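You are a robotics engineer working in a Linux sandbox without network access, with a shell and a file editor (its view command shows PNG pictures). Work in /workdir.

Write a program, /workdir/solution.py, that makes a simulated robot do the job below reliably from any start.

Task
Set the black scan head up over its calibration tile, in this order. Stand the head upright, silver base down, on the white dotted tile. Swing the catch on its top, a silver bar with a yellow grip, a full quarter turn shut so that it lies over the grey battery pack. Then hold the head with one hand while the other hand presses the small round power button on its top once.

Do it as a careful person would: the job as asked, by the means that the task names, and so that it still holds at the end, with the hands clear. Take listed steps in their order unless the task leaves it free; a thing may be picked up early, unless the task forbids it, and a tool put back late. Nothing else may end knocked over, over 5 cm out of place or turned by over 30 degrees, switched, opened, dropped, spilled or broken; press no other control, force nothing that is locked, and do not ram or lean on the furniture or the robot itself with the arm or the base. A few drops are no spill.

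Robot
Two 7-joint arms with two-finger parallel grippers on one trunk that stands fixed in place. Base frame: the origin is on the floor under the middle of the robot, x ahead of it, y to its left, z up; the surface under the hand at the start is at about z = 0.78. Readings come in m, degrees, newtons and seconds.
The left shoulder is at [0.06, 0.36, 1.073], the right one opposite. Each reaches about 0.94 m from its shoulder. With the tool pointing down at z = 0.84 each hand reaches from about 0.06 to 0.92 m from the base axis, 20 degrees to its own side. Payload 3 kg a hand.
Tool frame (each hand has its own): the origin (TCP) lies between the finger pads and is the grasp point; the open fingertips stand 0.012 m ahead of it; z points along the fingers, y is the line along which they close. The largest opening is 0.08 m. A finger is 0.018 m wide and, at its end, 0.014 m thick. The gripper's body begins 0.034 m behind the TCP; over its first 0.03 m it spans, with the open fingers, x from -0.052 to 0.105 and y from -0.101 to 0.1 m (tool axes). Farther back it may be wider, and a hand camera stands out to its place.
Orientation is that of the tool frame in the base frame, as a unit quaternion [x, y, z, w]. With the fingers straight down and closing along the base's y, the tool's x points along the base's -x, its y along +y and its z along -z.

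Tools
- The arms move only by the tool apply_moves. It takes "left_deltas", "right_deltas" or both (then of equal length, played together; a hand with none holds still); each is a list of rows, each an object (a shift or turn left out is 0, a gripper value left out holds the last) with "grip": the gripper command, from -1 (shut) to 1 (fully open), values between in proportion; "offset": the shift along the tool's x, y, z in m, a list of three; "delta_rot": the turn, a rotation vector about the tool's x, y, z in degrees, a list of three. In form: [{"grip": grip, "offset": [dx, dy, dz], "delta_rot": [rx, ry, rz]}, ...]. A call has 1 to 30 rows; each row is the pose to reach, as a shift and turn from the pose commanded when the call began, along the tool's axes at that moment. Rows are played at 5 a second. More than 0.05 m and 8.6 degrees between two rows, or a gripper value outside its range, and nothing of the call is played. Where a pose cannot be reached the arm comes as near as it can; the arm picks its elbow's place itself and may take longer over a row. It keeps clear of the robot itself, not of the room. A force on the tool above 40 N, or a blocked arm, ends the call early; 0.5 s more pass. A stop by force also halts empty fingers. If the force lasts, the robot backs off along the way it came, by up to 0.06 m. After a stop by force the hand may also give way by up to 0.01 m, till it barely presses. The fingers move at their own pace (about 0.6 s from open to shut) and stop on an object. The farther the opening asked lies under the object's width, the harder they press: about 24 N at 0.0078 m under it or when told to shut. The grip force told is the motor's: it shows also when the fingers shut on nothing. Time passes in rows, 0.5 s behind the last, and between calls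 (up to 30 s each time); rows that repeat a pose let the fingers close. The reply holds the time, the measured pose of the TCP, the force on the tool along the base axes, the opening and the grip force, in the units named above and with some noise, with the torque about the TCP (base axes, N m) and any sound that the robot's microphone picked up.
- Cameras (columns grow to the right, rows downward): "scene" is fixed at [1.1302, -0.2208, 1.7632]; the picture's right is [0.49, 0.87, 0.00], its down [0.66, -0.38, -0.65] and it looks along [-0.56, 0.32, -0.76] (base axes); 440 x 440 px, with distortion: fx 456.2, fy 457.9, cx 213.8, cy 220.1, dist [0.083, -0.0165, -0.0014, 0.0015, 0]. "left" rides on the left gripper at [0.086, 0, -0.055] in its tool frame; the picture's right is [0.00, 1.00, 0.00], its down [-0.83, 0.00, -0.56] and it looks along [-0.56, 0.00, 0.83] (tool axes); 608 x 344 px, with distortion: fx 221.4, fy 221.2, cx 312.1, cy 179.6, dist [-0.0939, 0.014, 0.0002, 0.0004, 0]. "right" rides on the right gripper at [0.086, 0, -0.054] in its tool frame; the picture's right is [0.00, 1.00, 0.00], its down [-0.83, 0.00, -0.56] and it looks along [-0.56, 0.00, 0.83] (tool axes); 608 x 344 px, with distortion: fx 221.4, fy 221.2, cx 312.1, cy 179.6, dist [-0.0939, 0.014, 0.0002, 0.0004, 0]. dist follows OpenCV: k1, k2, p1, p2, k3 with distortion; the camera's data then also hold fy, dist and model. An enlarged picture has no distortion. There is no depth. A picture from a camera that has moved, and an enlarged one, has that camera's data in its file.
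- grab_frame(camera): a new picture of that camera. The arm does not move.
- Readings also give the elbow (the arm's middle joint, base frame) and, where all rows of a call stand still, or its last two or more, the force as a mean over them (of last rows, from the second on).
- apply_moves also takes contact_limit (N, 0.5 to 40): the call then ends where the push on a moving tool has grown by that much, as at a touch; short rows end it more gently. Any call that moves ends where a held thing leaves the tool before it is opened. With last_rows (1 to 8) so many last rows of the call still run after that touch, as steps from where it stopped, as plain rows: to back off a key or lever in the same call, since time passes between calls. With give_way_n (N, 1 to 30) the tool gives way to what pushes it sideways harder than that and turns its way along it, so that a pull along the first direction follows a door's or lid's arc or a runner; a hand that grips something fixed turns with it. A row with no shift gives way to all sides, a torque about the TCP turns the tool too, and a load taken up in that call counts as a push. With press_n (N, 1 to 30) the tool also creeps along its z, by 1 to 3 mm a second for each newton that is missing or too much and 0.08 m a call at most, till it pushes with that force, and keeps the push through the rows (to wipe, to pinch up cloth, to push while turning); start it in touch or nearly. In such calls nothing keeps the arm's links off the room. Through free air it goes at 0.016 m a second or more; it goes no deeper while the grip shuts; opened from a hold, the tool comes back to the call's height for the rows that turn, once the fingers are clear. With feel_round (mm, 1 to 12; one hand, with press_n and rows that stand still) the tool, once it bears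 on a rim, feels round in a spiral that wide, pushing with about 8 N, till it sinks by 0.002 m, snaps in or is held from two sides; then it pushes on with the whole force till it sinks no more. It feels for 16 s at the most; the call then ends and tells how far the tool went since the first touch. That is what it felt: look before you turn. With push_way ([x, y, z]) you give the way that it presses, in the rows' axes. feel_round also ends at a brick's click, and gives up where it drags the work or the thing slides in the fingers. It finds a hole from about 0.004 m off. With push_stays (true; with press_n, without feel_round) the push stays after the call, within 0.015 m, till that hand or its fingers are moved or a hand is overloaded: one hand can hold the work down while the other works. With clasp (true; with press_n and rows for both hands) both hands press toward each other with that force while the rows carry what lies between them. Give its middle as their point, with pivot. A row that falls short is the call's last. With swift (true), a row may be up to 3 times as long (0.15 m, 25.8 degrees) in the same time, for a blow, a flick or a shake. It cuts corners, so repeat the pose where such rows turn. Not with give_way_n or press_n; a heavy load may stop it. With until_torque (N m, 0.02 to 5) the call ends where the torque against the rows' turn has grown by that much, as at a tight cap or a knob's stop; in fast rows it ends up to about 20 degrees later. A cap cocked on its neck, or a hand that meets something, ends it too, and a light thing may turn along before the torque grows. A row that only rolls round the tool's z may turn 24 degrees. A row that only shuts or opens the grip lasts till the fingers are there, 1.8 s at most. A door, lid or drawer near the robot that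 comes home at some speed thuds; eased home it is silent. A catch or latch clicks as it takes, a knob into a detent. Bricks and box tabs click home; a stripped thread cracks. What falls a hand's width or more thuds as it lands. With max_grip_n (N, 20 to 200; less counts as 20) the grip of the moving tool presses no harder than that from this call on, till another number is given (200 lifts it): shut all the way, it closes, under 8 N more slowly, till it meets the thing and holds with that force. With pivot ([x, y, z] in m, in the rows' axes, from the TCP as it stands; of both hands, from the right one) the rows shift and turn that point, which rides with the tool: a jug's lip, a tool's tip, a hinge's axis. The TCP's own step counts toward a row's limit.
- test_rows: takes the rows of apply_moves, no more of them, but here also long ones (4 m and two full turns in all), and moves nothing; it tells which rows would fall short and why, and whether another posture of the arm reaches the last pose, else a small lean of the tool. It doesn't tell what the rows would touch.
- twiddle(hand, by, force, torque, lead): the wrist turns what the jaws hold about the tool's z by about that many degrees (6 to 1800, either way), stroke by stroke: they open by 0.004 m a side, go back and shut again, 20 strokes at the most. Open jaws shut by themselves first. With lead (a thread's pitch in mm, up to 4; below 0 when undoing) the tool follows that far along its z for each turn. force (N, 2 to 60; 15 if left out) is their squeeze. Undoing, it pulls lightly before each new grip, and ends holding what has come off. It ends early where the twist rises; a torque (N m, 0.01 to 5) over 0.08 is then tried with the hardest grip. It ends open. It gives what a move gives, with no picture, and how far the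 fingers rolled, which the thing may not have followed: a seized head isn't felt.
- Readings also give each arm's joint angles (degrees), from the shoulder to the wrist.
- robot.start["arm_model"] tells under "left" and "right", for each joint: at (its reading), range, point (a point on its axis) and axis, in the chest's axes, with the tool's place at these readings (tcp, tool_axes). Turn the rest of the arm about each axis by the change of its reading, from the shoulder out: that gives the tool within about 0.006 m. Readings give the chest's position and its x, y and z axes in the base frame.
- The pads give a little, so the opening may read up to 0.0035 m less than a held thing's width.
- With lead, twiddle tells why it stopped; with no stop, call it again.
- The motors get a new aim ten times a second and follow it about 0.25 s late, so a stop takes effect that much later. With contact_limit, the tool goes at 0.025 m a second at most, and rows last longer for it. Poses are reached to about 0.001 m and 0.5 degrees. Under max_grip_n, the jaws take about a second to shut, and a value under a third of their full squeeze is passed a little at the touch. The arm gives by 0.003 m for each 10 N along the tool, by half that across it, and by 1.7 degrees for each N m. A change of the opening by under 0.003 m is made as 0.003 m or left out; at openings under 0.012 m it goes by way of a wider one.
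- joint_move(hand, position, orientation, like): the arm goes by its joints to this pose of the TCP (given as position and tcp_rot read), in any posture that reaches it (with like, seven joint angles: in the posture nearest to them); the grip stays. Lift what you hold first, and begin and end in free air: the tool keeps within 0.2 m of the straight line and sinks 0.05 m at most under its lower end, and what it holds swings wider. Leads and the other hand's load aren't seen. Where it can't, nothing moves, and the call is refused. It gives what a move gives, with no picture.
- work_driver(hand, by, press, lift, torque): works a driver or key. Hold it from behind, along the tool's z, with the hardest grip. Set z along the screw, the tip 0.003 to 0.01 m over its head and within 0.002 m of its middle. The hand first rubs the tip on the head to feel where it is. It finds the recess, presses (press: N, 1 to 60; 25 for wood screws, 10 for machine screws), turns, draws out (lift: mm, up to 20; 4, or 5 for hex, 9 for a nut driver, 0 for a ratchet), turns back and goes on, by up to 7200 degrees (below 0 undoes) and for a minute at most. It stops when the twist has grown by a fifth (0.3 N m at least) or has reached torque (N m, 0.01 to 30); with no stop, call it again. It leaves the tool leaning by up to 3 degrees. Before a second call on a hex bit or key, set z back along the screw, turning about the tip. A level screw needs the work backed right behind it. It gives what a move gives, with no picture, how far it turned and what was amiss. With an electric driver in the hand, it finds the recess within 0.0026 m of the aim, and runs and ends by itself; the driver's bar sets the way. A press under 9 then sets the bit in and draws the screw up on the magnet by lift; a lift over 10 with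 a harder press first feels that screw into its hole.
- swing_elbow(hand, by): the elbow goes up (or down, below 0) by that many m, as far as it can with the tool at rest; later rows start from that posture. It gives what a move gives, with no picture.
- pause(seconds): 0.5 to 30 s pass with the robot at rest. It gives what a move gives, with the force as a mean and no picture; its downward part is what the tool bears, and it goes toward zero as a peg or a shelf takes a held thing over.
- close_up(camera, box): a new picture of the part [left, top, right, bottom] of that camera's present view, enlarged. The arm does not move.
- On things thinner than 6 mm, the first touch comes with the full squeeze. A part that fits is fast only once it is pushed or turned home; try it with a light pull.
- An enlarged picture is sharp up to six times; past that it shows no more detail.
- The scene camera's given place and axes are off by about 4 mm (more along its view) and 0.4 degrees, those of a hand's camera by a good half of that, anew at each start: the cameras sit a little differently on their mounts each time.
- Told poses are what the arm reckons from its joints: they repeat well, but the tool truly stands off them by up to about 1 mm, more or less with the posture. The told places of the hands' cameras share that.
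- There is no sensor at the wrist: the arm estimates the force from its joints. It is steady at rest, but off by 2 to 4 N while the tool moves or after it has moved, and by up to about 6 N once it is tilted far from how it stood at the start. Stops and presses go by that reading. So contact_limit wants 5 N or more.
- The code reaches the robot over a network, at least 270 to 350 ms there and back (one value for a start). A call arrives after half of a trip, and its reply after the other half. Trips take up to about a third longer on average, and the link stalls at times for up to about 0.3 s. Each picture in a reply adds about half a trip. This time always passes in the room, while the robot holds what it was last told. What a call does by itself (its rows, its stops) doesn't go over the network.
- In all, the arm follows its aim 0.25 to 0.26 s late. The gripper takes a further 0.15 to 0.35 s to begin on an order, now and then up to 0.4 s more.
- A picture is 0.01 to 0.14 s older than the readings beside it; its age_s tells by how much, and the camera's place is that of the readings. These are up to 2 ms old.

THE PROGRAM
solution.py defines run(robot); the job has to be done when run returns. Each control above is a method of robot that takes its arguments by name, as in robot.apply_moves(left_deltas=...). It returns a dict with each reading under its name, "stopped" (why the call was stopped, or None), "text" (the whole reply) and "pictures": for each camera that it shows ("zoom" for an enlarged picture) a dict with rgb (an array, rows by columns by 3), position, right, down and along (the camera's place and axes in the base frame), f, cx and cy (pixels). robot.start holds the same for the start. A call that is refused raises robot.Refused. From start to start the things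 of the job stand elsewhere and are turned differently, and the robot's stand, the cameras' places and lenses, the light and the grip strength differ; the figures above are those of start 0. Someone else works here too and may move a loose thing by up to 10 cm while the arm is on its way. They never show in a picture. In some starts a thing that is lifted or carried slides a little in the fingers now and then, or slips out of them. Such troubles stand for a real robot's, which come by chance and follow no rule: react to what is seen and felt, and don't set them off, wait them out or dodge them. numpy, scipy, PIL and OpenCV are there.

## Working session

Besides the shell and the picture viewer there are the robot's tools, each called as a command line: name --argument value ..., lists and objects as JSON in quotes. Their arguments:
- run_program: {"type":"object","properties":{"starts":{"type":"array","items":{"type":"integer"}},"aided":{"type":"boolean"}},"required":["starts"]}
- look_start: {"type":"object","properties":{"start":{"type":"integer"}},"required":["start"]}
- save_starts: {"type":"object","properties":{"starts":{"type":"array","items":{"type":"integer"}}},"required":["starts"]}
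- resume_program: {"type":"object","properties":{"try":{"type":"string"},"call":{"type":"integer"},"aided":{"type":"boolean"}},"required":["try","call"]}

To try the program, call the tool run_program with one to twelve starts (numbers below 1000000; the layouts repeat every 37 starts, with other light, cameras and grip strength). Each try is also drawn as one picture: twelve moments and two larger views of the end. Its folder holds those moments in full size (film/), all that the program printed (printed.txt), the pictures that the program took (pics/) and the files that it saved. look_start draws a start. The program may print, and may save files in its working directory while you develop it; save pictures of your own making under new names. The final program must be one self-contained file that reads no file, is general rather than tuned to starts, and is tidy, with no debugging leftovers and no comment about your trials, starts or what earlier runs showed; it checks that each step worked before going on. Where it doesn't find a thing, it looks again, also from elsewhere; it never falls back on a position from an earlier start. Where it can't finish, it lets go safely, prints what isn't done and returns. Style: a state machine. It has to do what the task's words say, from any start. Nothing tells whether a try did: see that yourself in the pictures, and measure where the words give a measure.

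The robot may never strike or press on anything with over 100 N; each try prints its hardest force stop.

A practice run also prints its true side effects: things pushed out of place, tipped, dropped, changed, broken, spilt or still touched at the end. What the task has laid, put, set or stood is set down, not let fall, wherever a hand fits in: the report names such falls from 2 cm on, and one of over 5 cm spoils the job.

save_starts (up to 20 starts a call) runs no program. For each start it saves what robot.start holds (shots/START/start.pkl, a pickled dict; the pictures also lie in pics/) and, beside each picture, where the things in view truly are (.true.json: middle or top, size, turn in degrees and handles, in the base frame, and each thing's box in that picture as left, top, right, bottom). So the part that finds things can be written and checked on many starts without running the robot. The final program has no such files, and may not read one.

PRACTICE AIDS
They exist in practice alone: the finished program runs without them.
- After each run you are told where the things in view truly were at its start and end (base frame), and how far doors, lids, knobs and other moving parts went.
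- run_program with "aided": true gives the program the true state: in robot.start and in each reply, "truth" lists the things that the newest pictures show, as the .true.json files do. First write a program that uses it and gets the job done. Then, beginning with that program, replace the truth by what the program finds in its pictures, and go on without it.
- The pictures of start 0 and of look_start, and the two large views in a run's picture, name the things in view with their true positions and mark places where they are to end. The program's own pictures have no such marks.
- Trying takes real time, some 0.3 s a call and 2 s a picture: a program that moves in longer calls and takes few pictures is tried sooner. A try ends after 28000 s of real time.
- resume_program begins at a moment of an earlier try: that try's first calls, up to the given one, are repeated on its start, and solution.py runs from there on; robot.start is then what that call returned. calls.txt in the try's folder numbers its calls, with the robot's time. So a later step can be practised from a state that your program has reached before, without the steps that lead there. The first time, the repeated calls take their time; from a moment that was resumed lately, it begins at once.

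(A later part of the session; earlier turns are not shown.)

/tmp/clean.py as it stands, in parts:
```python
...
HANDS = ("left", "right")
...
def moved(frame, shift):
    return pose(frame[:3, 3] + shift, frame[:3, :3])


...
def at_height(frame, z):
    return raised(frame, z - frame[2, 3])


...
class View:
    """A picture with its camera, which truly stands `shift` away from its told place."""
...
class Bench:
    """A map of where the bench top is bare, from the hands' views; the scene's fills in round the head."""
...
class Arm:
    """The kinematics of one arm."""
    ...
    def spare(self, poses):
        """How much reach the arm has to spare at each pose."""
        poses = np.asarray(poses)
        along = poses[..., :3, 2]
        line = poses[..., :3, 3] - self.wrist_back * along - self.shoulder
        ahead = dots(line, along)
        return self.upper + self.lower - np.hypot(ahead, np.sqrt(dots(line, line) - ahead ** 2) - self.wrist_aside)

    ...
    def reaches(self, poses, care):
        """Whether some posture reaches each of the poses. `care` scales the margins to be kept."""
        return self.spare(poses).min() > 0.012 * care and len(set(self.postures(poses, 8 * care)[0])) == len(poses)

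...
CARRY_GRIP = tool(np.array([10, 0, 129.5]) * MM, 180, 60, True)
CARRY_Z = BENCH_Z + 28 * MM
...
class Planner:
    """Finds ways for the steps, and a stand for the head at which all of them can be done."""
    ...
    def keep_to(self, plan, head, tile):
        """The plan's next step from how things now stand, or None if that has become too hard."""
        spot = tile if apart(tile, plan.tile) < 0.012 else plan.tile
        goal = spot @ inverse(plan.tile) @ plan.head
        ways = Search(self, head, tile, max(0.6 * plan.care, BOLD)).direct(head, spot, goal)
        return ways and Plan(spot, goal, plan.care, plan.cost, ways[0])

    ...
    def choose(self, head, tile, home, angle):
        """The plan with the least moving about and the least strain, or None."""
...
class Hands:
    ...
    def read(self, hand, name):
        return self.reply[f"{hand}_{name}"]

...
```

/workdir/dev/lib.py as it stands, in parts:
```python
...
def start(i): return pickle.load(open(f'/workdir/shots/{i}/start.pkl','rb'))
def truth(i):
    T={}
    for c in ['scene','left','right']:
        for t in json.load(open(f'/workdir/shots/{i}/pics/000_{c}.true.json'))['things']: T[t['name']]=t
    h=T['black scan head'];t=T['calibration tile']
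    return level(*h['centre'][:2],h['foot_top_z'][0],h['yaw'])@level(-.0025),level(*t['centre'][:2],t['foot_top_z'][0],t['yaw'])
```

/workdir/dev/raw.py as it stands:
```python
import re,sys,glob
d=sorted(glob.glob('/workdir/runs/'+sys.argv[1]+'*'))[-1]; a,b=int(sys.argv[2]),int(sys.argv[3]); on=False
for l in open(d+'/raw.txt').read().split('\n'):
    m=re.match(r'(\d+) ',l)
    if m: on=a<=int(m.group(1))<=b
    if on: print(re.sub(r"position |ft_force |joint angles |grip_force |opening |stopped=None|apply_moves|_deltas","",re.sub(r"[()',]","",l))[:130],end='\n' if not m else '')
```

```bash
cd /workdir; cat src/b_vision.py | sed -n 1,250p; cat runs/026_start72/printed.txt; cat runs/025_start72/log.txt | head -30
```

```text
# ---------------------------------------------------------------- the look of the head and the tile

def rectangle_edges(x0, x1, y0, y1, z, bright_inside):
    """Points on a level rectangle (mm), each with the direction in which it gets darker."""
    xs, ys = np.arange(x0 + 2, x1 - 1, 2.0), np.arange(y0 + 2, y1 - 1, 2.0)
    sides = [(grid(xs, y0, z), -90), (grid(xs, y1, z), 90), (grid(x0, ys, z), 180), (grid(x1, ys, z), 0)]
    sign = 1 if bright_inside else -1
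    return np.vstack([np.hstack([points, np.tile(sign * unit(out), (len(points), 1))])
                      for points, out in sides])


def line_edges(start, end, count):
    """Points on a level line (mm) that has its dark side on the left."""
    points = np.linspace([*start, 0], [*end, 0], count)
    return np.hstack([points * MM, np.tile(unit(bearing(points[-1] - points[0]) + 90), (count, 1))])


def circle_edges(x, y, z, radius, bright_inside, count):
    out = np.array([unit(angle) for angle in np.arange(count) * 360 / count])
    return np.hstack([(np.array([x, y, z]) + out * radius) * MM, out if bright_inside else -out])


LABEL_CENTRE = np.array([-38.2, 0, 176]) * MM
LABEL_EDGES = rectangle_edges(-61.4, -15.0, -15.2, 15.2, 176, True)
DISPLAY_EDGES = rectangle_edges(13.7, 70, -24.3, -2.6, 142.2, False)
HEAD_EDGES = np.vstack([LABEL_EDGES, DISPLAY_EDGES[DISPLAY_EDGES[:, 0] < 69 * MM],
                        circle_edges(5.2, 18, 142.5, 2.8, True, 8), circle_edges(5.2, 27, 142.5, 2.8, True, 8)])
HEAD_WHITE = grid(np.arange(-56, -19, 6), np.arange(-11, 12, 5.5), 176)
HEAD_DARK = np.vstack([grid(np.arange(-60, -14, 7), [-19.5, 19.5], 176), grid([-65, -11], [-12, 0, 12], 176),
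                       grid(np.arange(20, 69, 8), [-30, 2, 32], 142), grid([22, 32, 66], [10, 18, 25], 142),
                       grid(np.arange(-66, -10, 9), [-32, 32], 140)])
HEAD_CYAN = grid(np.arange(19, 66, 3), [-15, -12], 142)
HEAD_YELLOW = grid([2, 6], [-2, 2], 197)
HEAD_BOXES = np.array([[[-30, -30, 0], [30, 30, 21]], [[-70, -52, 21], [78, 52, 60]],
                       [[-74, -36, 60], [74, 36, 141]], [[-68, -22, 141], [-5, 22, 175]]]) * MM
HEAD_HULL = np.array([[[-81, -54, 0], [84, 54, 66]], [[-74, -36, 66], [84, 36, 143]],
                      [[-68, -25, 143], [-3, 25, 181]], [[-16, -20, 143], [11, 7, 198]]]) * MM
CATCH_BOXES = np.array([[[-50, -5, 177], [7, 5, 181]], [[-19, -4.5, 181], [7, 4.5, 197]]]) * MM
DISPLAY = grid(np.arange(17, 68, 1.5), np.arange(-18, -8, 1.5), 142)

TILE_DOTS = grid(np.arange(-36, 37, 12), np.arange(-23, 38, 12), 16)
TILE_RIM = rectangle_edges(-49.3, 49.3, -49.3, 49.3, 16, True)[::2]
TILE_EDGES = np.vstack([circle_edges(*dot / MM, 2.3, False, 4) for dot in TILE_DOTS])
TILE_LOOKALIKES = np.array([level(*(shift + [0, MM]), 0, yaw) @ level(0, -MM)
                            for shift in grid(*[np.arange(-24, 25, 12)] * 2) for yaw in range(0, 360, 90)])

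PAD_PLANE = pose((9 * MM, 0, 0), np.roll(np.eye(3), 1, 0))
PAD_OUTLINE = np.vstack([line_edges((40.5, -14.3), (47, -7.5), 10), line_edges((49.4, -4.5), (49.4, 7), 12),
                         line_edges((47, 8.6), (41, 8.6), 5)])
PAD_EDGES = np.vstack([PAD_OUTLINE, PAD_OUTLINE * [-1, 1, 1, -1, 1, 1]])


def catch_frame(head, angle):
    """The frame of the catch, which lies along -x when shut (0) and along -y when open (90)."""
    return head @ level(*PIVOT, angle)


def tile_picture(cell, blur):
    """The tile seen from above on a greyer ground, rows along y."""
    y, x = np.mgrid[-72:72.1:0.5, -72:72.1:0.5]
    picture = np.where(np.maximum(abs(x), abs(y)) < 49.5, 1.0, 0.7)
    for dot in TILE_DOTS / MM:
        picture[np.hypot(x - dot[0], y - dot[1]) < 2.3] = 0.15
    picture[(abs(x) < 38) & (abs(y + 39.5) < 2.5)] = 0.65
    picture = ndimage.gaussian_filter(picture, blur / MM / 0.5)
    every = round(cell / MM / 0.5)
    first = (len(picture) // 2) % every
    return picture[first::every, first::every].astype(np.float32)


def hidden(points, eye, frame, boxes):
    """Which points the boxes (corners in the given frame) hide from the eye."""
    start = placed(inverse(frame), points)[:, None]
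    ray = placed(inverse(frame), eye) - start + 1e-9
    first, second = (boxes[:, 0] - start) / ray, (boxes[:, 1] - start) / ray
    enter, leave = np.minimum(first, second).max(-1), np.maximum(first, second).min(-1)
    return ((leave > np.maximum(enter, 0)) & (enter < 1)).any(-1)


# ---------------------------------------------------------------- pictures

class View:
    """A picture with its camera, which truly stands `shift` away from its told place."""

    def __init__(self, picture, shift=0.0):
        self.data, self.shift = picture, shift
        self.eye = np.asarray(picture["position"], float) + shift
        self.axes = np.array([picture["right"], picture["down"], picture["along"]], float)
        self.rgb = picture["rgb"].astype(np.float32)
        self.grey = self.rgb.mean(-1)
        self.height, self.width = self.grey.shape

    def project(self, points):
        """Columns and rows of base-frame points; far outside for points that are out of sight."""
        local = (points - self.eye) @ self.axes.T
        depth = np.maximum(local[..., 2], 1e-3)
        x, y = local[..., 0] / depth, local[..., 1] / depth
        r2 = x * x + y * y
        k1, k2, p1, p2, k3 = self.data.get("dist", np.zeros(5))
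        bend = np.minimum(r2, 4.0)
        scale = 1 + bend * (k1 + bend * (k2 + bend * k3))
        x, y = (x * scale + 2 * p1 * x * y + p2 * (bend + 2 * x * x),
                y * scale + 2 * p2 * x * y + p1 * (bend + 2 * y * y))
        pixels = np.stack([self.data["cx"] + self.data["f"] * x,
                           self.data["cy"] + self.data.get("fy", self.data["f"]) * y], -1) - 0.5
        return np.where((r2 < 4)[..., None] & (local[..., 2:] > 1e-3), pixels, -1e4)

    def shows(self, points, border=1):
        pixels = self.project(points)
        return ((pixels >= border) & (pixels < np.array([self.width, self.height]) - 1 - border)).all(-1)

    def sample(self, image, points):
        """The image's values at an array of rows of points; NaN outside the picture."""
        return cv2.remap(image, self.project(points).astype(np.float32), None, cv2.INTER_LINEAR,
                         borderValue=(np.nan,) * 4)

    def grain(self, point):
        """How many metres a pixel covers at a point."""
        return max((point - self.eye) @ self.axes[2], 0.02) / self.data["f"]

    def distance(self, frame):
        return float(np.linalg.norm(frame[:3, 3] - self.eye))

    def box(self, point, radius):
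        """The part of the picture round a point, or None if the point is out of sight."""
        if not self.shows(point, 3):
            return None
        half = max(radius / self.grain(point), self.height / 12) * np.array([self.width / self.height, 1])
        size = np.array([self.width, self.height])
        half = np.minimum(half, size / 2)
        middle = np.clip(self.project(point), half, size - half)
        return [int(round(v)) for v in (*(middle - half), *(middle + half))]


def plane(centre, radius, cell, z):
    """A level square of points, rows along y."""
    steps = np.arange(-round(radius / cell), round(radius / cell) + 1) * cell
    x, y = np.meshgrid(centre[0] + steps, centre[1] + steps)
    return np.stack([x, y, np.full_like(x, z)], -1)


def peaks(score, spacing, count):
    """Row and column of the highest local maxima."""
    rows, columns = np.nonzero((score == ndimage.maximum_filter(score, spacing)) & (score > 0))
    return [(rows[i], columns[i]) for i in np.argsort(-score[rows, columns])[:count]]


def guess_heads(view, centre, radius, z):
    """Likely poses of a head whose foot stands at height z, as (score, pose), the best first."""
    cell = 3 * MM
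    points = plane(centre, radius, cell, z + LABEL_CENTRE[2])
    smooth = cv2.GaussianBlur(view.rgb, (0, 0), max(0.5, 0.8 * MM / view.grain(points.mean((0, 1)))))
    light = np.log(smooth.mean(-1) + 10)
    flat = view.sample(light, points)
    flat[np.isnan(flat)] = light.mean()
    spots = cv2.GaussianBlur(flat, (0, 0), 3) - cv2.GaussianBlur(flat, (0, 0), 7)
    turns = np.array([level(yaw=yaw)[:3, :3] for yaw in range(0, 360, 6)])
    shifts = grid([-3, 0, 3], [-3, 0, 3], 0)
    parts = [HEAD_WHITE, HEAD_DARK, HEAD_CYAN, HEAD_YELLOW]
    offsets = np.einsum("tij,pj->tpi", turns, np.vstack(parts) - LABEL_CENTRE)
    offsets = (offsets[:, None] + shifts[None, :, None]).reshape(len(turns) * len(shifts), -1, 3)
    guesses = []
    for row, column in peaks(spots, 9, 25):
        colours = view.sample(smooth, points[row, column] + offsets) + 10
        white, dark, cyan, yellow = np.split(colours, np.cumsum([len(part) for part in parts[:-1]]), 1)
        paper = np.nan_to_num(white, nan=10).mean(1)[:, None]
        dark, cyan, yellow = (np.nan_to_num(part / paper, nan=0.6) for part in (dark, cyan, yellow))
        evenness = np.nan_to_num(white / paper).mean(-1).std(1)
        score = (1 - np.minimum(dark.mean(-1), 1.2).mean(1) - evenness
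                 + np.clip(2 * (cyan[..., 1:].min(-1) - cyan[..., 0]).mean(1), -0.1, 0.3)
                 + np.clip(0.5 * (yellow[..., :2].min(-1) - yellow[..., 2]).mean(1), -0.1, 0.2))
        best = np.argmax(score)
        turn, shift = turns[best // len(shifts)], shifts[best % len(shifts)]
        guesses.append((score[best], pose(points[row, column] + shift - turn @ LABEL_CENTRE, turn)))
    return sorted(guesses, key=lambda guess: -guess[0])


def guess_tiles(view, centre, radius, fine):
    """Likely poses of the tile, as (score, pose), the best first. A fine search needs a close-up."""
    cell, blur, half, turns = ((1.5 * MM, 1.2 * MM, 33, np.arange(0, 360, 4)) if fine else
                               (3 * MM, 2.4 * MM, 20, np.arange(0, 360, 10)))
    points = plane(centre, radius + half * cell, cell, BENCH_Z + TILE_HEIGHT)
    smooth = cv2.GaussianBlur(view.grey, (0, 0), max(0.4, 0.5 * cell / view.grain(points.mean((0, 1)))))
    flat = view.sample(smooth, points)
    flat[np.isnan(flat)] = smooth.mean()
    model = tile_picture(cell, blur)

    def detail(image):
        return image / (cv2.GaussianBlur(image, (0, 0), 6) + 1e-3) if fine else image

    middle = len(model) // 2
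    window = slice(middle - half, middle + half + 1)
    flat = detail(flat)
    scores = np.array([cv2.matchTemplate(
        flat + np.indices(flat.shape).sum(0).astype(np.float32) % 2 * 0.01 * flat.mean(),
        cv2.warpAffine(detail(model), cv2.getRotationMatrix2D((middle, middle), -float(turn), 1), model.shape,
                       borderMode=cv2.BORDER_REPLICATE)[window, window], cv2.TM_CCOEFF_NORMED)
        for turn in turns])
    best = scores.max(0)
    return [(best[row, column], level(*points[row + half, column + half, :2], BENCH_Z,
                                      turns[np.argmax(scores[:, row, column])]))
            for row, column in peaks(best, 21, 6)]


def nudge(values):
    """A small change of pose: three shifts and a rotation vector in radians."""
    return pose(values[:3], Rotation.from_rotvec(values[3:]).as_matrix())


def fit_edges(view, edges, frame, freedom, widths):
    """Move a model so that its edges lie on the picture's.

    `freedom` tells how far the six parts of the pose may be expected to be off; the edges are
    sought within each of `widths` in turn. Gives the pose and how far each edge stays off.
    """
    points, normals = edges[:, :3], edges[:, 3:]
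    grain = view.grain(placed(frame, points.mean(0)))
    change = np.zeros(6)

    def pixels(values, shift=0.0):
        return view.project(placed(frame @ nudge(values), points + shift))

    for width in widths:
        width = max(width, 3 * grain)
        smooth = cv2.GaussianBlur(view.grey, (0, 0), max(0.7, width / 6 / grain))
        offsets = np.linspace(-width, width, 25)
        profiles = view.sample(smooth, placed(frame @ nudge(change),
                                              points[:, None] + normals[:, None] * offsets[:, None]))
        fall = np.nan_to_num((profiles[:, :-2] - profiles[:, 2:]) / (profiles.mean(1, keepdims=True) + 10))
        top = fall.max(1, keepdims=True)
        steep = np.maximum(fall - 0.6 * top, 1e-9)
        strength = np.clip(top[:, 0] / 0.08, 0, 1)
        seen = pixels(change, normals * (steep @ offsets[1:-1] / steep.sum(1))[:, None])
        along = pixels(change, np.cross(normals, [0, 0, MM])) - pixels(change)
        across = along[:, ::-1] * [1, -1] / (np.linalg.norm(along, axis=1, keepdims=True) + 1e-9)

        def errors(values):
            return ((pixels(values) - seen) * across).sum(1) * grain

        for scale in (width, width / 2, width / 4):
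            error = errors(change)
            slope = np.column_stack([(errors(change + step) - error) * 1e3 for step in np.diag(freedom) * 1e-3])
            weight = strength / (1 + (error / scale) ** 2) ** 2 / (4 * grain) ** 2
            change = change - freedom * np.linalg.solve(slope.T * weight @ slope + np.eye(6),
                                                        slope.T * weight @ error + change / freedom)
    return frame @ nudge(change), np.where(strength > 0.3, abs(errors(change)), np.inf)


CLOSE = 0.45
grip t22.3 dx 11.1 dz 129.9 tilt 0 1.4 tq -0.20 19.7
lift t24.5 dx 6.3 dz 132.1 tilt 6 -16.2 tq -0.27 19.7
wait t28.0 dx 6.4 dz 132.4 tilt 6 -15.8 tq -0.29 20.0
wait t31.6 dx 6.4 dz 132.4 tilt 6 -15.8 tq -0.27 20.0
wait t35.0 dx 6.4 dz 132.4 tilt 6 -15.9 tq -0.27 20.1
there t37.9 dx 5.7 dz 135.6 tilt 8 -15.3 tq -0.15 19.9
back t41.0 dx 4.8 dz 135.4 tilt 8 -16.4 tq -0.18 19.6
there t43.8 dx 3.7 dz 137.8 tilt 10 -16.4 tq 0.24 19.5
back t46.6 dx 3.8 dz 138.0 tilt 10 -16.1 tq -0.07 20.0
there t49.5 dx 3.8 dz 137.3 tilt 10 -16.6 tq 0.07 19.8
back t52.4 dx 2.7 dz 138.1 tilt 11 -15.8 tq -0.18 19.9
0 survey  t=0 real 0
1   tile left ('d0.60', '-1,0,0 0.3')
2   tile right ('d0.70', '-2,1,0 0.3')
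3   head left ('d0.58', '1,-0,0 0.5', 'tilt 0', 90.0, True) (0, 90.0)
3 carry_head ('right', 1.0) t=0 real 7
8   head right ('d0.33', '1,0,0 0.2', 'tilt 0', 90.0, True) (0, 90.0)
10   head right ('d0.27', '1,-0,0 0.3', 'tilt 0', 90.0, True) (0, 90.0)
15   held True [ 10.1   0.3 132.1] tilt 5.8 ('10,-1,8 0.1', 6) 19.7
17   tile right ('d0.33', '0,2,0 0.1')
18   TROUBLE the tile has been moved
18 recover  t=28 real 30
26 survey  t=46 real 50
30   tile left ('d0.87', '-0,-0,-0 0.4')
31   tile right ('d0.51', '-0,3,0 0.2')
32   head left ('d0.85', '2,-1,0 0.0', 'tilt 0', 90.0, None) (0, 90.0)
32 carry_head ('right', 1.0) t=46 real 57
37   head right ('d0.33', '1,-0,0 -0.2', 'tilt 0', 90.0, True) (0, 90.0)
39   head right ('d0.27', '2,-1,0 -0.1', 'tilt 0', 88.0, True) (0, 90.0)
44   held True [ 11.8  -0.2 134.5] tilt 8.4 ('13,-1,12 -0.2', 9) 19.9
46   tile right ('d0.33', '0,2,0 0.2')
47   held True [ 11.8   0.2 136.3] tilt 3.2 ('6,-3,5 0.4', 3) 19.9
49   held True [ 13.1  -0.  146.6] tilt 3.2 ('-9,7,6 -1.3', 6) 19.8
55   head right None (29, 90.0)
55   TROUBLE the head is not to be seen where it should be
55 recover  t=85 real 98
57 survey  t=91 real 104
61   tile left ('d0.87', '-0,0,-0 0.4')
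63   tile right None
65   head left None (20, 90.0)
69   head right None (23, 90.0)
```

```bash
cd /workdir; python3 dev/raw.py 025_start72 43 57; sed -n 250,373p src/b_vision.py; cat src/b_z_bench.py
```

```text
43  {right: 3}     [[0.4698 -0.081 0.9368] [1.0 0.0 -14.3] 0.0739 19.9 [-29.4 10.4 56.4 134.1 28.2 48.1 61.6]]
45  {right: 3}     [[0.4728 -0.0817 0.9419] [0.6 1.0 -15.4] 0.0739 19.9 [-31.8 13.2 56.4 132.2 33.4 52.8 56.8]]
48  {right: 13}     [[0.6505 -0.0278 0.9437] [-1.0 -1.1 -12.3] 0.0739 19.8 [-14.7 35.9 42.5 104.9 25.7 41.4 81.7]]
50  {right: 2}     [[0.6507 -0.0286 0.9523] [-0.7 0.9 -17.1] 0.0739 19.8 [-13.0 35.5 40.6 101.9 22.7 47.0 85.1]]
51  {right: 13 contact_limit: 10} stopped=stopped in row 5 right hand: the force on the tool changed by as much as was asked; the     [[0.651 -0.0296 0.9466] [0.4 0.1 -12.8] 0.0739 19.4 [-12.9 36.0 40.4 102.0 22.9 46.5 84.4]]
52  {right: 1}     [[0.6513 -0.0294 0.9467] [-0.2 -1.2 -8.1] 0.0739 20.0 [-12.8 36.1 40.3 101.8 22.9 46.7 84.5]]
53  {right: 2}     [[0.651 -0.0299 0.948] [-1.9 -2.1 -0.4] 0.08 0.0 [-13.1 36.0 40.5 102.1 23.2 46.4 84.0]]
54  {right: 7}     [[0.6598 -0.0808 1.0247] [0.8 1.5 -17.8] 0.0798 0.1 [-14.4 23.9 37.6 102.9 18.4 52.9 89.4]]
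56 joint_move {hand: left}     [[0.3612 0.47 1.373] [0.8 0.6 -0.2] 0.08 0.1 [-10.5 -34.1 -5.4 105.6 -3.1 108.1 4.4]]
57  {right: 4}     [[0.6241 -0.098 1.1554] [0.4 0.5 -17.1] 0.08 0.0 [-18.7 9.1 38.4 100.9 25.3 68.1 90.4]]
CLOSE = 0.45
LEANING = 6
FLAT = np.array([0.02, 0.02, 1e-5, 1e-5, 1e-5, 0.2])
UPRIGHT = np.array([0.02, 0.02, 0.005, 1e-5, 1e-5, 0.2])
SHIFTED = np.array([0.01, 0.01, 0.01, 1e-5, 1e-5, 1e-5])
FREE = np.array([0.02, 0.02, 0.02, 0.2, 0.2, 0.2])
SHIFTS = np.array([level(*(LABEL_CENTRE + [x, y, 0]), turn / MM) @ pose(-LABEL_CENTRE)
                   for x, y, turn in grid(*[np.arange(-9, 9.1, 1.5)] * 3)])
LEANS = np.array([pose(LABEL_CENTRE, Rotation.from_rotvec([x, y, 0], degrees=True).as_matrix()) @ pose(-LABEL_CENTRE)
                  for x in np.arange(-21, 22, 3) for y in np.arange(-21, 22, 3)])


def in_sight(view, points, head, angle):
    """Which of the points on the head's top are in the picture, with neither pack nor catch before them."""
    points = placed(head, points + [0, 0, 0.5 * MM])
    fat = np.array([[-1.5, -1.5, 0], [1.5, 1.5, 0]]) * MM
    return (view.shows(points, 3) & ~hidden(points, view.eye, head, HEAD_BOXES + fat)
            & ~hidden(points, view.eye, catch_frame(head, angle), CATCH_BOXES + fat))


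def stood_at(view, head, z):
    """The head moved along the line of sight to its label until its foot is at height z."""
    line = placed(head, LABEL_CENTRE) - view.eye
    return moved(head, line * (z - head[2, 3]) / line[2])


def contrasts(view, edges, trials):
    """How well the picture shows a model's edges at each of many poses."""
    sides = np.vstack([edges[:, :3] - 1.5 * MM * edges[:, 3:], edges[:, :3] + 1.5 * MM * edges[:, 3:]])
    light = view.sample(view.grey, sides @ trials[:, :3, :3].transpose(0, 2, 1) + trials[:, None, :3, 3])
    bright, dark = np.split(light, 2, 1)
    return np.nan_to_num((bright - dark) / (bright + dark + 20))


def sharpest(view, trials, angle):
    """Of many like poses of the head, the one whose edges show the most contrast, as (contrast, pose)."""
    edges = HEAD_EDGES[in_sight(view, HEAD_EDGES[:, :3], trials[len(trials) // 2], angle)]
    if len(edges) < 40:
        return 0.0, trials[len(trials) // 2]
    contrast = contrasts(view, edges, trials).mean(1) - 0.3 * (1 - trials[:, 2, 2])
    return contrast.max(), trials[contrast.argmax()]


def fit_head(view, guess, angle, freedom):
    """The head's pose at a close guess, and the share of its label's rim that bears it out."""
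    visible = in_sight(view, HEAD_EDGES[:, :3], guess, angle)
    on_label = (np.arange(len(HEAD_EDGES)) < len(LABEL_EDGES))[visible]
    if on_label.sum() < 0.6 * len(LABEL_EDGES):
        return guess, 0.0
    head, misses = fit_edges(view, HEAD_EDGES[visible], guess, freedom, (2.5 * MM, 1.5 * MM, 1.5 * MM))
    return head, np.mean(misses[on_label] < 1.5 * MM)


def best_of(trials):
    return max(trials, key=lambda trial: trial[0])[1]


def standing_head(view, guess, angle, heights):
    """The pose of a head that stands at one of the heights or leans, with its share as above."""
    guess = level(*guess[:3, 3], yaw_of(guess)) if tilt_of(guess) < LEANING else guess
    upright = best_of(sharpest(view, stood_at(view, guess, z) @ SHIFTS, angle) for z in heights)
    if view.distance(upright) < CLOSE:
        leaning = best_of(sharpest(view, stood_at(view, upright, upright[2, 3] + rise) @ LEANS, angle)
                          for rise in np.arange(-12, 13, 4) * MM)
        leaning, share = fit_head(view, sharpest(view, leaning @ SHIFTS, angle)[1], angle, FREE)
        if tilt_of(leaning) >= LEANING and share > 0.7:
            return leaning, share
    head, share = fit_head(view, level(*upright[:3, 3], yaw_of(upright)), angle, UPRIGHT)
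    return at_height(head, upright[2, 3]), share


def held_head(view, guess, angle):
    """The pose of the head in the fingers, where it may have slipped or swung; or None."""
    head = best_of(sharpest(view, stood_at(view, guess, guess[2, 3] + rise) @ SHIFTS, angle)
                   for rise in np.arange(-16, 5, 4) * MM)
    head, share = fit_head(view, fit_head(view, head, angle, FREE)[0], angle, FREE)
    return head if share > 0.8 else None


def fit_tile(view, guess):
    """The tile's pose near a guess, and the share of its dots that the picture bears out.

    The dots fit as well when they are shifted or turned onto each other; the rim decides.
    """
    edges = np.vstack([TILE_EDGES, TILE_RIM])
    trials = fit_edges(view, TILE_EDGES, guess, FLAT, (3 * MM, 2 * MM))[0] @ TILE_LOOKALIKES
    best = trials[np.clip(contrasts(view, edges, trials), -0.1, 0.1).mean(1).argmax()]
    tile, misses = fit_edges(view, edges, best, FLAT, (2 * MM,))
    return tile, np.mean(misses[:len(TILE_EDGES)] < 1.1 * MM)


def mount_error(view, hand):
    """How far a hand's camera sits off its told place, in its own axes, from the open fingers' dark pads."""
    trials = hand @ PAD_PLANE @ np.array([pose(shift) for shift in grid(*[np.arange(-8, 8.1, 1)] * 3)])
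    best = trials[contrasts(view, PAD_EDGES, trials).mean(1).argmax()]
    pads, misses = fit_edges(view, PAD_EDGES, best, SHIFTED, (2 * MM, 1.5 * MM))
    return view.axes @ (hand @ PAD_PLANE - pads)[:3, 3] if np.mean(misses < 0.5 * MM) > 0.7 else np.zeros(3)


def catch_angle(view, head, known):
    """How far the catch stands open, from the outline of its yellow grip; None if that is not seen.

    A flat view tells too little to change what is known.
    """
    points = placed(head, plane(PIVOT, 45 * MM, MM, 180 * MM))
    colours = np.nan_to_num(view.sample(view.rgb, points)) + 20
    yellow = np.clip(colours[..., :2].min(-1) / colours[..., 2] - 1.3, 0, 0.5)
    angles = np.arange(-6, 97, 2)
    scores = [cv2.matchTemplate(yellow, hidden(points[2:-2, 2:-2].reshape(-1, 3), view.eye, catch_frame(head, angle),
                                               CATCH_BOXES[1:]).reshape(len(points) - 4, -1).astype(np.float32),
                                cv2.TM_CCOEFF_NORMED).max() for angle in angles]
    if max(scores) < 0.55:
        return None
    line = view.eye - points.mean((0, 1))
    return float(np.clip(angles[np.argmax(scores)], 0, 90)) if line[2] > 0.55 * np.linalg.norm(line) else known


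def display_lit(view, head, angle):
    """Whether the head's display shows text; None if it is out of sight."""
    points = DISPLAY[in_sight(view, DISPLAY, head, angle)]
    if len(points) < 0.3 * len(DISPLAY):
        return None
    colours = view.sample(view.rgb, placed(head, points)[None])[0]
    return bool(np.percentile(colours[:, 1:].min(-1) - colours[:, 0], 90) > 18)


class Bench:
    """A map of where the bench top is bare, from the hands' views; the scene's fills in round the head."""
    CELL = 0.01

    def __init__(self, views, head, tile):
        points = plane(WORK_AREA[0], 0.9, self.CELL, BENCH_Z)
        to_head, to_tile = (np.linalg.norm(points[..., :2] - frame[:2, 3], axis=-1) for frame in (head, tile))
        votes, shaded = np.zeros(to_head.shape), to_tile < 0.095
        for camera, view in views:
            colours = np.log(view.sample(cv2.medianBlur(view.rgb, 3), points) + 10)
            behind = hidden(points.reshape(-1, 3), view.eye, head, HEAD_HULL + [[-0.025], [0.025]])
            behind = behind.reshape(votes.shape)
            seen = ~np.isnan(colours[..., 0]) & (to_tile > 0.095) & ~behind
            near = seen & (np.minimum(to_head, to_tile) < 0.2)
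            if near.sum() < 100:
                continue
            light = np.nan_to_num(colours.mean(-1))
            usual = np.median(colours[near & (light >= np.median(light[near]))], axis=0)
            tint = abs(colours - usual - (light - usual.mean())[..., None]).max(-1)
            streak = light - ndimage.median_filter(light, 7) > 0.18
            bare = ((light - usual.mean() > -0.7) & (ndimage.morphological_gradient(light, 3) < 0.6)
                    & ~ndimage.binary_dilation(seen & (streak | (tint > 0.1))))
            votes += seen * np.where(bare, 1, -0.6) * (1 if camera in HANDS else 0.1 * (to_head < 0.3))
            shaded |= behind & (camera in HANDS)
        bare = ndimage.median_filter((votes > 0) | ((votes == 0) & shaded), 3)
        enclosed = ndimage.distance_transform_edt(ndimage.distance_transform_edt(~bare) < 7) > 8
        self.not_bare, self.things = points[~bare][:, :2], points[~bare & enclosed][:, :2]

    @staticmethod
    def misses(cells, start, end, radius):
        """Whether a disc misses the cells all the way, or comes no nearer to them than where it starts."""
        at_start = gaps_to_line(cells, start, start).min(initial=1) - Bench.CELL / 2
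        return bool(gaps_to_line(cells, start, end).min(initial=1) > min(radius, max(at_start, radius / 2)))

    def is_bare(self, start, end, radius):
        return self.misses(self.not_bare, start, end, radius)

    def is_free(self, start, end, radius):
        """Like is_bare, but the disc may pass beyond the bench's edge."""
        return self.misses(self.things, start, end, radius)
```

```bash
cd /workdir; cat dev/plans.sh dev/t_plan.py dev/lib.py; cat dev/fault.py dev/faults.sh; nproc
```

```text
cd /workdir; seq 0 ${1:-36} | OMP_NUM_THREADS=1 OPENBLAS_NUM_THREADS=1 xargs -P 2 -n 5 python3 dev/t_plan.py | sort -n | tr -d "[]'," | sed 's/ True//'
exec(open('/workdir/dev/lib.py').read())
for i in map(int,sys.argv[1:]):
    s=start(i); H,T=truth(i); home=T; P=Planner({h:Arm(h,s) for h in HANDS},Bench([(c,View(p)) for c,p in s['pictures'].items()],H,T)); t=time.time(); out=[]
    p=P.choose(H,T,T,90); t=time.time()-t
    if not p: print(i,'NO PLAN',t); continue
    c=p.cost; care=p.care
    while p:
        w=p.way; g=w.choice['goal']; o=T if w.choice['step']=='drag' else H
        out.append('%s/%s %.2f %d'%(w.choice['step'],w.hand[0],apart(o,g),w.choice.get('turn',wrap(yaw_of(g)-yaw_of(o)))))
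        if w.choice['step']=='drag': T=g.copy()
        else: H=g
        if H[2,3]>0.79: break
        p=P.keep_to(p,H,T)
    print(i,'c%.1f'%c,care,out,P.will_do(T,home,H,90),'%.1fs'%t,flush=True)
import pickle,json,sys,time,glob,os
exec(''.join(open(f).read() for f in sorted(glob.glob('/workdir/src/*.py'))))
def start(i): return pickle.load(open(f'/workdir/shots/{i}/start.pkl','rb'))
def truth(i):
    T={}
    for c in ['scene','left','right']:
        for t in json.load(open(f'/workdir/shots/{i}/pics/000_{c}.true.json'))['things']: T[t['name']]=t
    h=T['black scan head'];t=T['calibration tile']
    return level(*h['centre'][:2],h['foot_top_z'][0],h['yaw'])@level(-.0025),level(*t['centre'][:2],t['foot_top_z'][0],t['yaw'])

# ---- fault injection (dev only)
FAULTS={}
_run=run
_Job=Job
class Job(_Job):
    def __init__(s,robot):
        _Job.__init__(s,robot); s.fired=False
        x=int(round(robot.T['black scan head']['centre'][0]*1000)); y=int(round(robot.T['black scan head']['centre'][1]*1000))
        s.fault=FAULTS.get((x,y),('none',)); print('FAULT',s.fault)
        go=s.hands.go
        def go2(hand,poses,*a,**k):
            if s.fault[0]=='drop' and not s.fired and s.carrier:
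                fine=in_steps(s.hands.aim[hand],poses,.003,2)
                for i,p in enumerate(fine):
                    if apart(p@inverse(CARRY_GRIP),s.tile)<s.fault[1]:
                        s.fired=True; go(hand,fine[:i+1:8]+[p],*a,**k); s.hands.grip(hand,1); raise Trouble('injected drop')
            return go(hand,poses,*a,**k)
        s.hands.go=go2
    def survey(s):
        r=_Job.survey(s); f=s.fault
        if not s.fired and f[0]=='head': s.fired=True; s.head=moved(s.head,[f[1],f[2],0])@level(yaw=f[3])
        if not s.fired and f[0]=='tile': s.fired=True; s.tile=s.home=moved(s.tile,[f[1],f[2],0])@level(yaw=f[3])
        return r
    def review(s,way):
        r=_Job.review(s,way); f=s.fault
        if not s.fired and s.on_tile() and (f[0]=='placed' or f[0]=='shut' and s.latched):
            s.fired=True; D=moved(s.tile,[f[1],f[2],0])@level(yaw=f[3])@inverse(s.tile); s.head=D@s.head; s.tile=D@s.tile; s.home=D@s.home
        return r
# usage: sh dev/faults.sh "{start: fault,...}"
cd /workdir; sh dev/build.sh log; cat dev/fault.py >> solution.py
python3 - "$1" >> solution.py <<'P'
import sys,json
for st,f in eval(sys.argv[1]).items():
    T={t['name']:t for c in ('scene','left','right') for t in json.load(open(f'/workdir/shots/{st%37}/pics/000_{c}.true.json'))['things']}
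    c=T['black scan head']['centre']; print('FAULTS[(%d,%d)]=%r'%(round(c[0]*1000),round(c[1]*1000),f))
P
tail -n 12 solution.py | grep FAULTS
2
```

```bash
cd /workdir; cat > dev/t_hang.py <<'E'
exec(open('/workdir/dev/lib.py').read())
for i in map(int,sys.argv[1:]):
    s=start(i); H,T=truth(i); home=T; P=Planner({h:Arm(h,s) for h in HANDS},Bench([(c,View(p)) for c,p in s['pictures'].items()],H,T)); out=[]
    p=P.choose(H,T,T,90); care=p.care
    while p:
        w=p.way; g=w.choice['goal']
        if w.choice['step']=='carry':
            a=P.arms[w.hand]; q=g@moved(CARRY_GRIP,[-.027,0,.013]); q2=at_height(g,CARRY_Z)@moved(CARRY_GRIP,[-.027,0,.013])
            out.append('%.0f>%.0f %s'%(a.spare([g@CARRY_GRIP])[0]*1e3,a.spare([q,q2]).min()*1e3,a.reaches([q,q2],.1)))
        if w.choice['step']=='drag': T=g.copy()
        else: H=g
        if H[2,3]>0.79: break
        p=P.keep_to(p,H,T)
    print(i,care,out,flush=True)
E
seq 0 36 | OMP_NUM_THREADS=1 OPENBLAS_NUM_THREADS=1 xargs -P 2 -n 5 python3 dev/t_hang.py | sort -n | tr -d "[]'"
```

```text
0 1.0 85>89 True
1 1.0 153>156 True
2 1.0 213>223 True, 86>107 True
3 1.0 144>149 True, 219>241 True
4 1.0 140>130 True
5 0.25 104>90 True, 74>79 True
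6 1.0 85>91 True
7 1.0 100>83 True
8 1.0 66>71 True
9 1.0 140>131 True
10 1.0 166>165 True
11 1.0 24>9 True
12 1.0 72>84 True
13 1.0 252>242 True, 151>156 True
14 1.0 47>42 True
15 1.0 135>147 True, 79>66 True
16 1.0 51>55 True
17 1.0 89>74 True
18 1.0 22>5 True
19 1.0 115>105 True
20 0.6 38>18 True
21 1.0 45>38 True
22 1.0 118>108 True
23 1.0 80>95 True
24 1.0 52>52 True
25 1.0 44>49 True
26 1.0 111>86 True, 83>87 True
27 1.0 79>80 True
28 1.0 91>91 True
29 1.0 154>150 True
30 1.0 47>49 True
31 1.0 267>286 True, 173>194 True
32 1.0 276>266 True, 158>154 True
33 1.0 111>111 True
34 1.0 76>67 True
35 1.0 158>150 True
36 1.0 29>11 True
```

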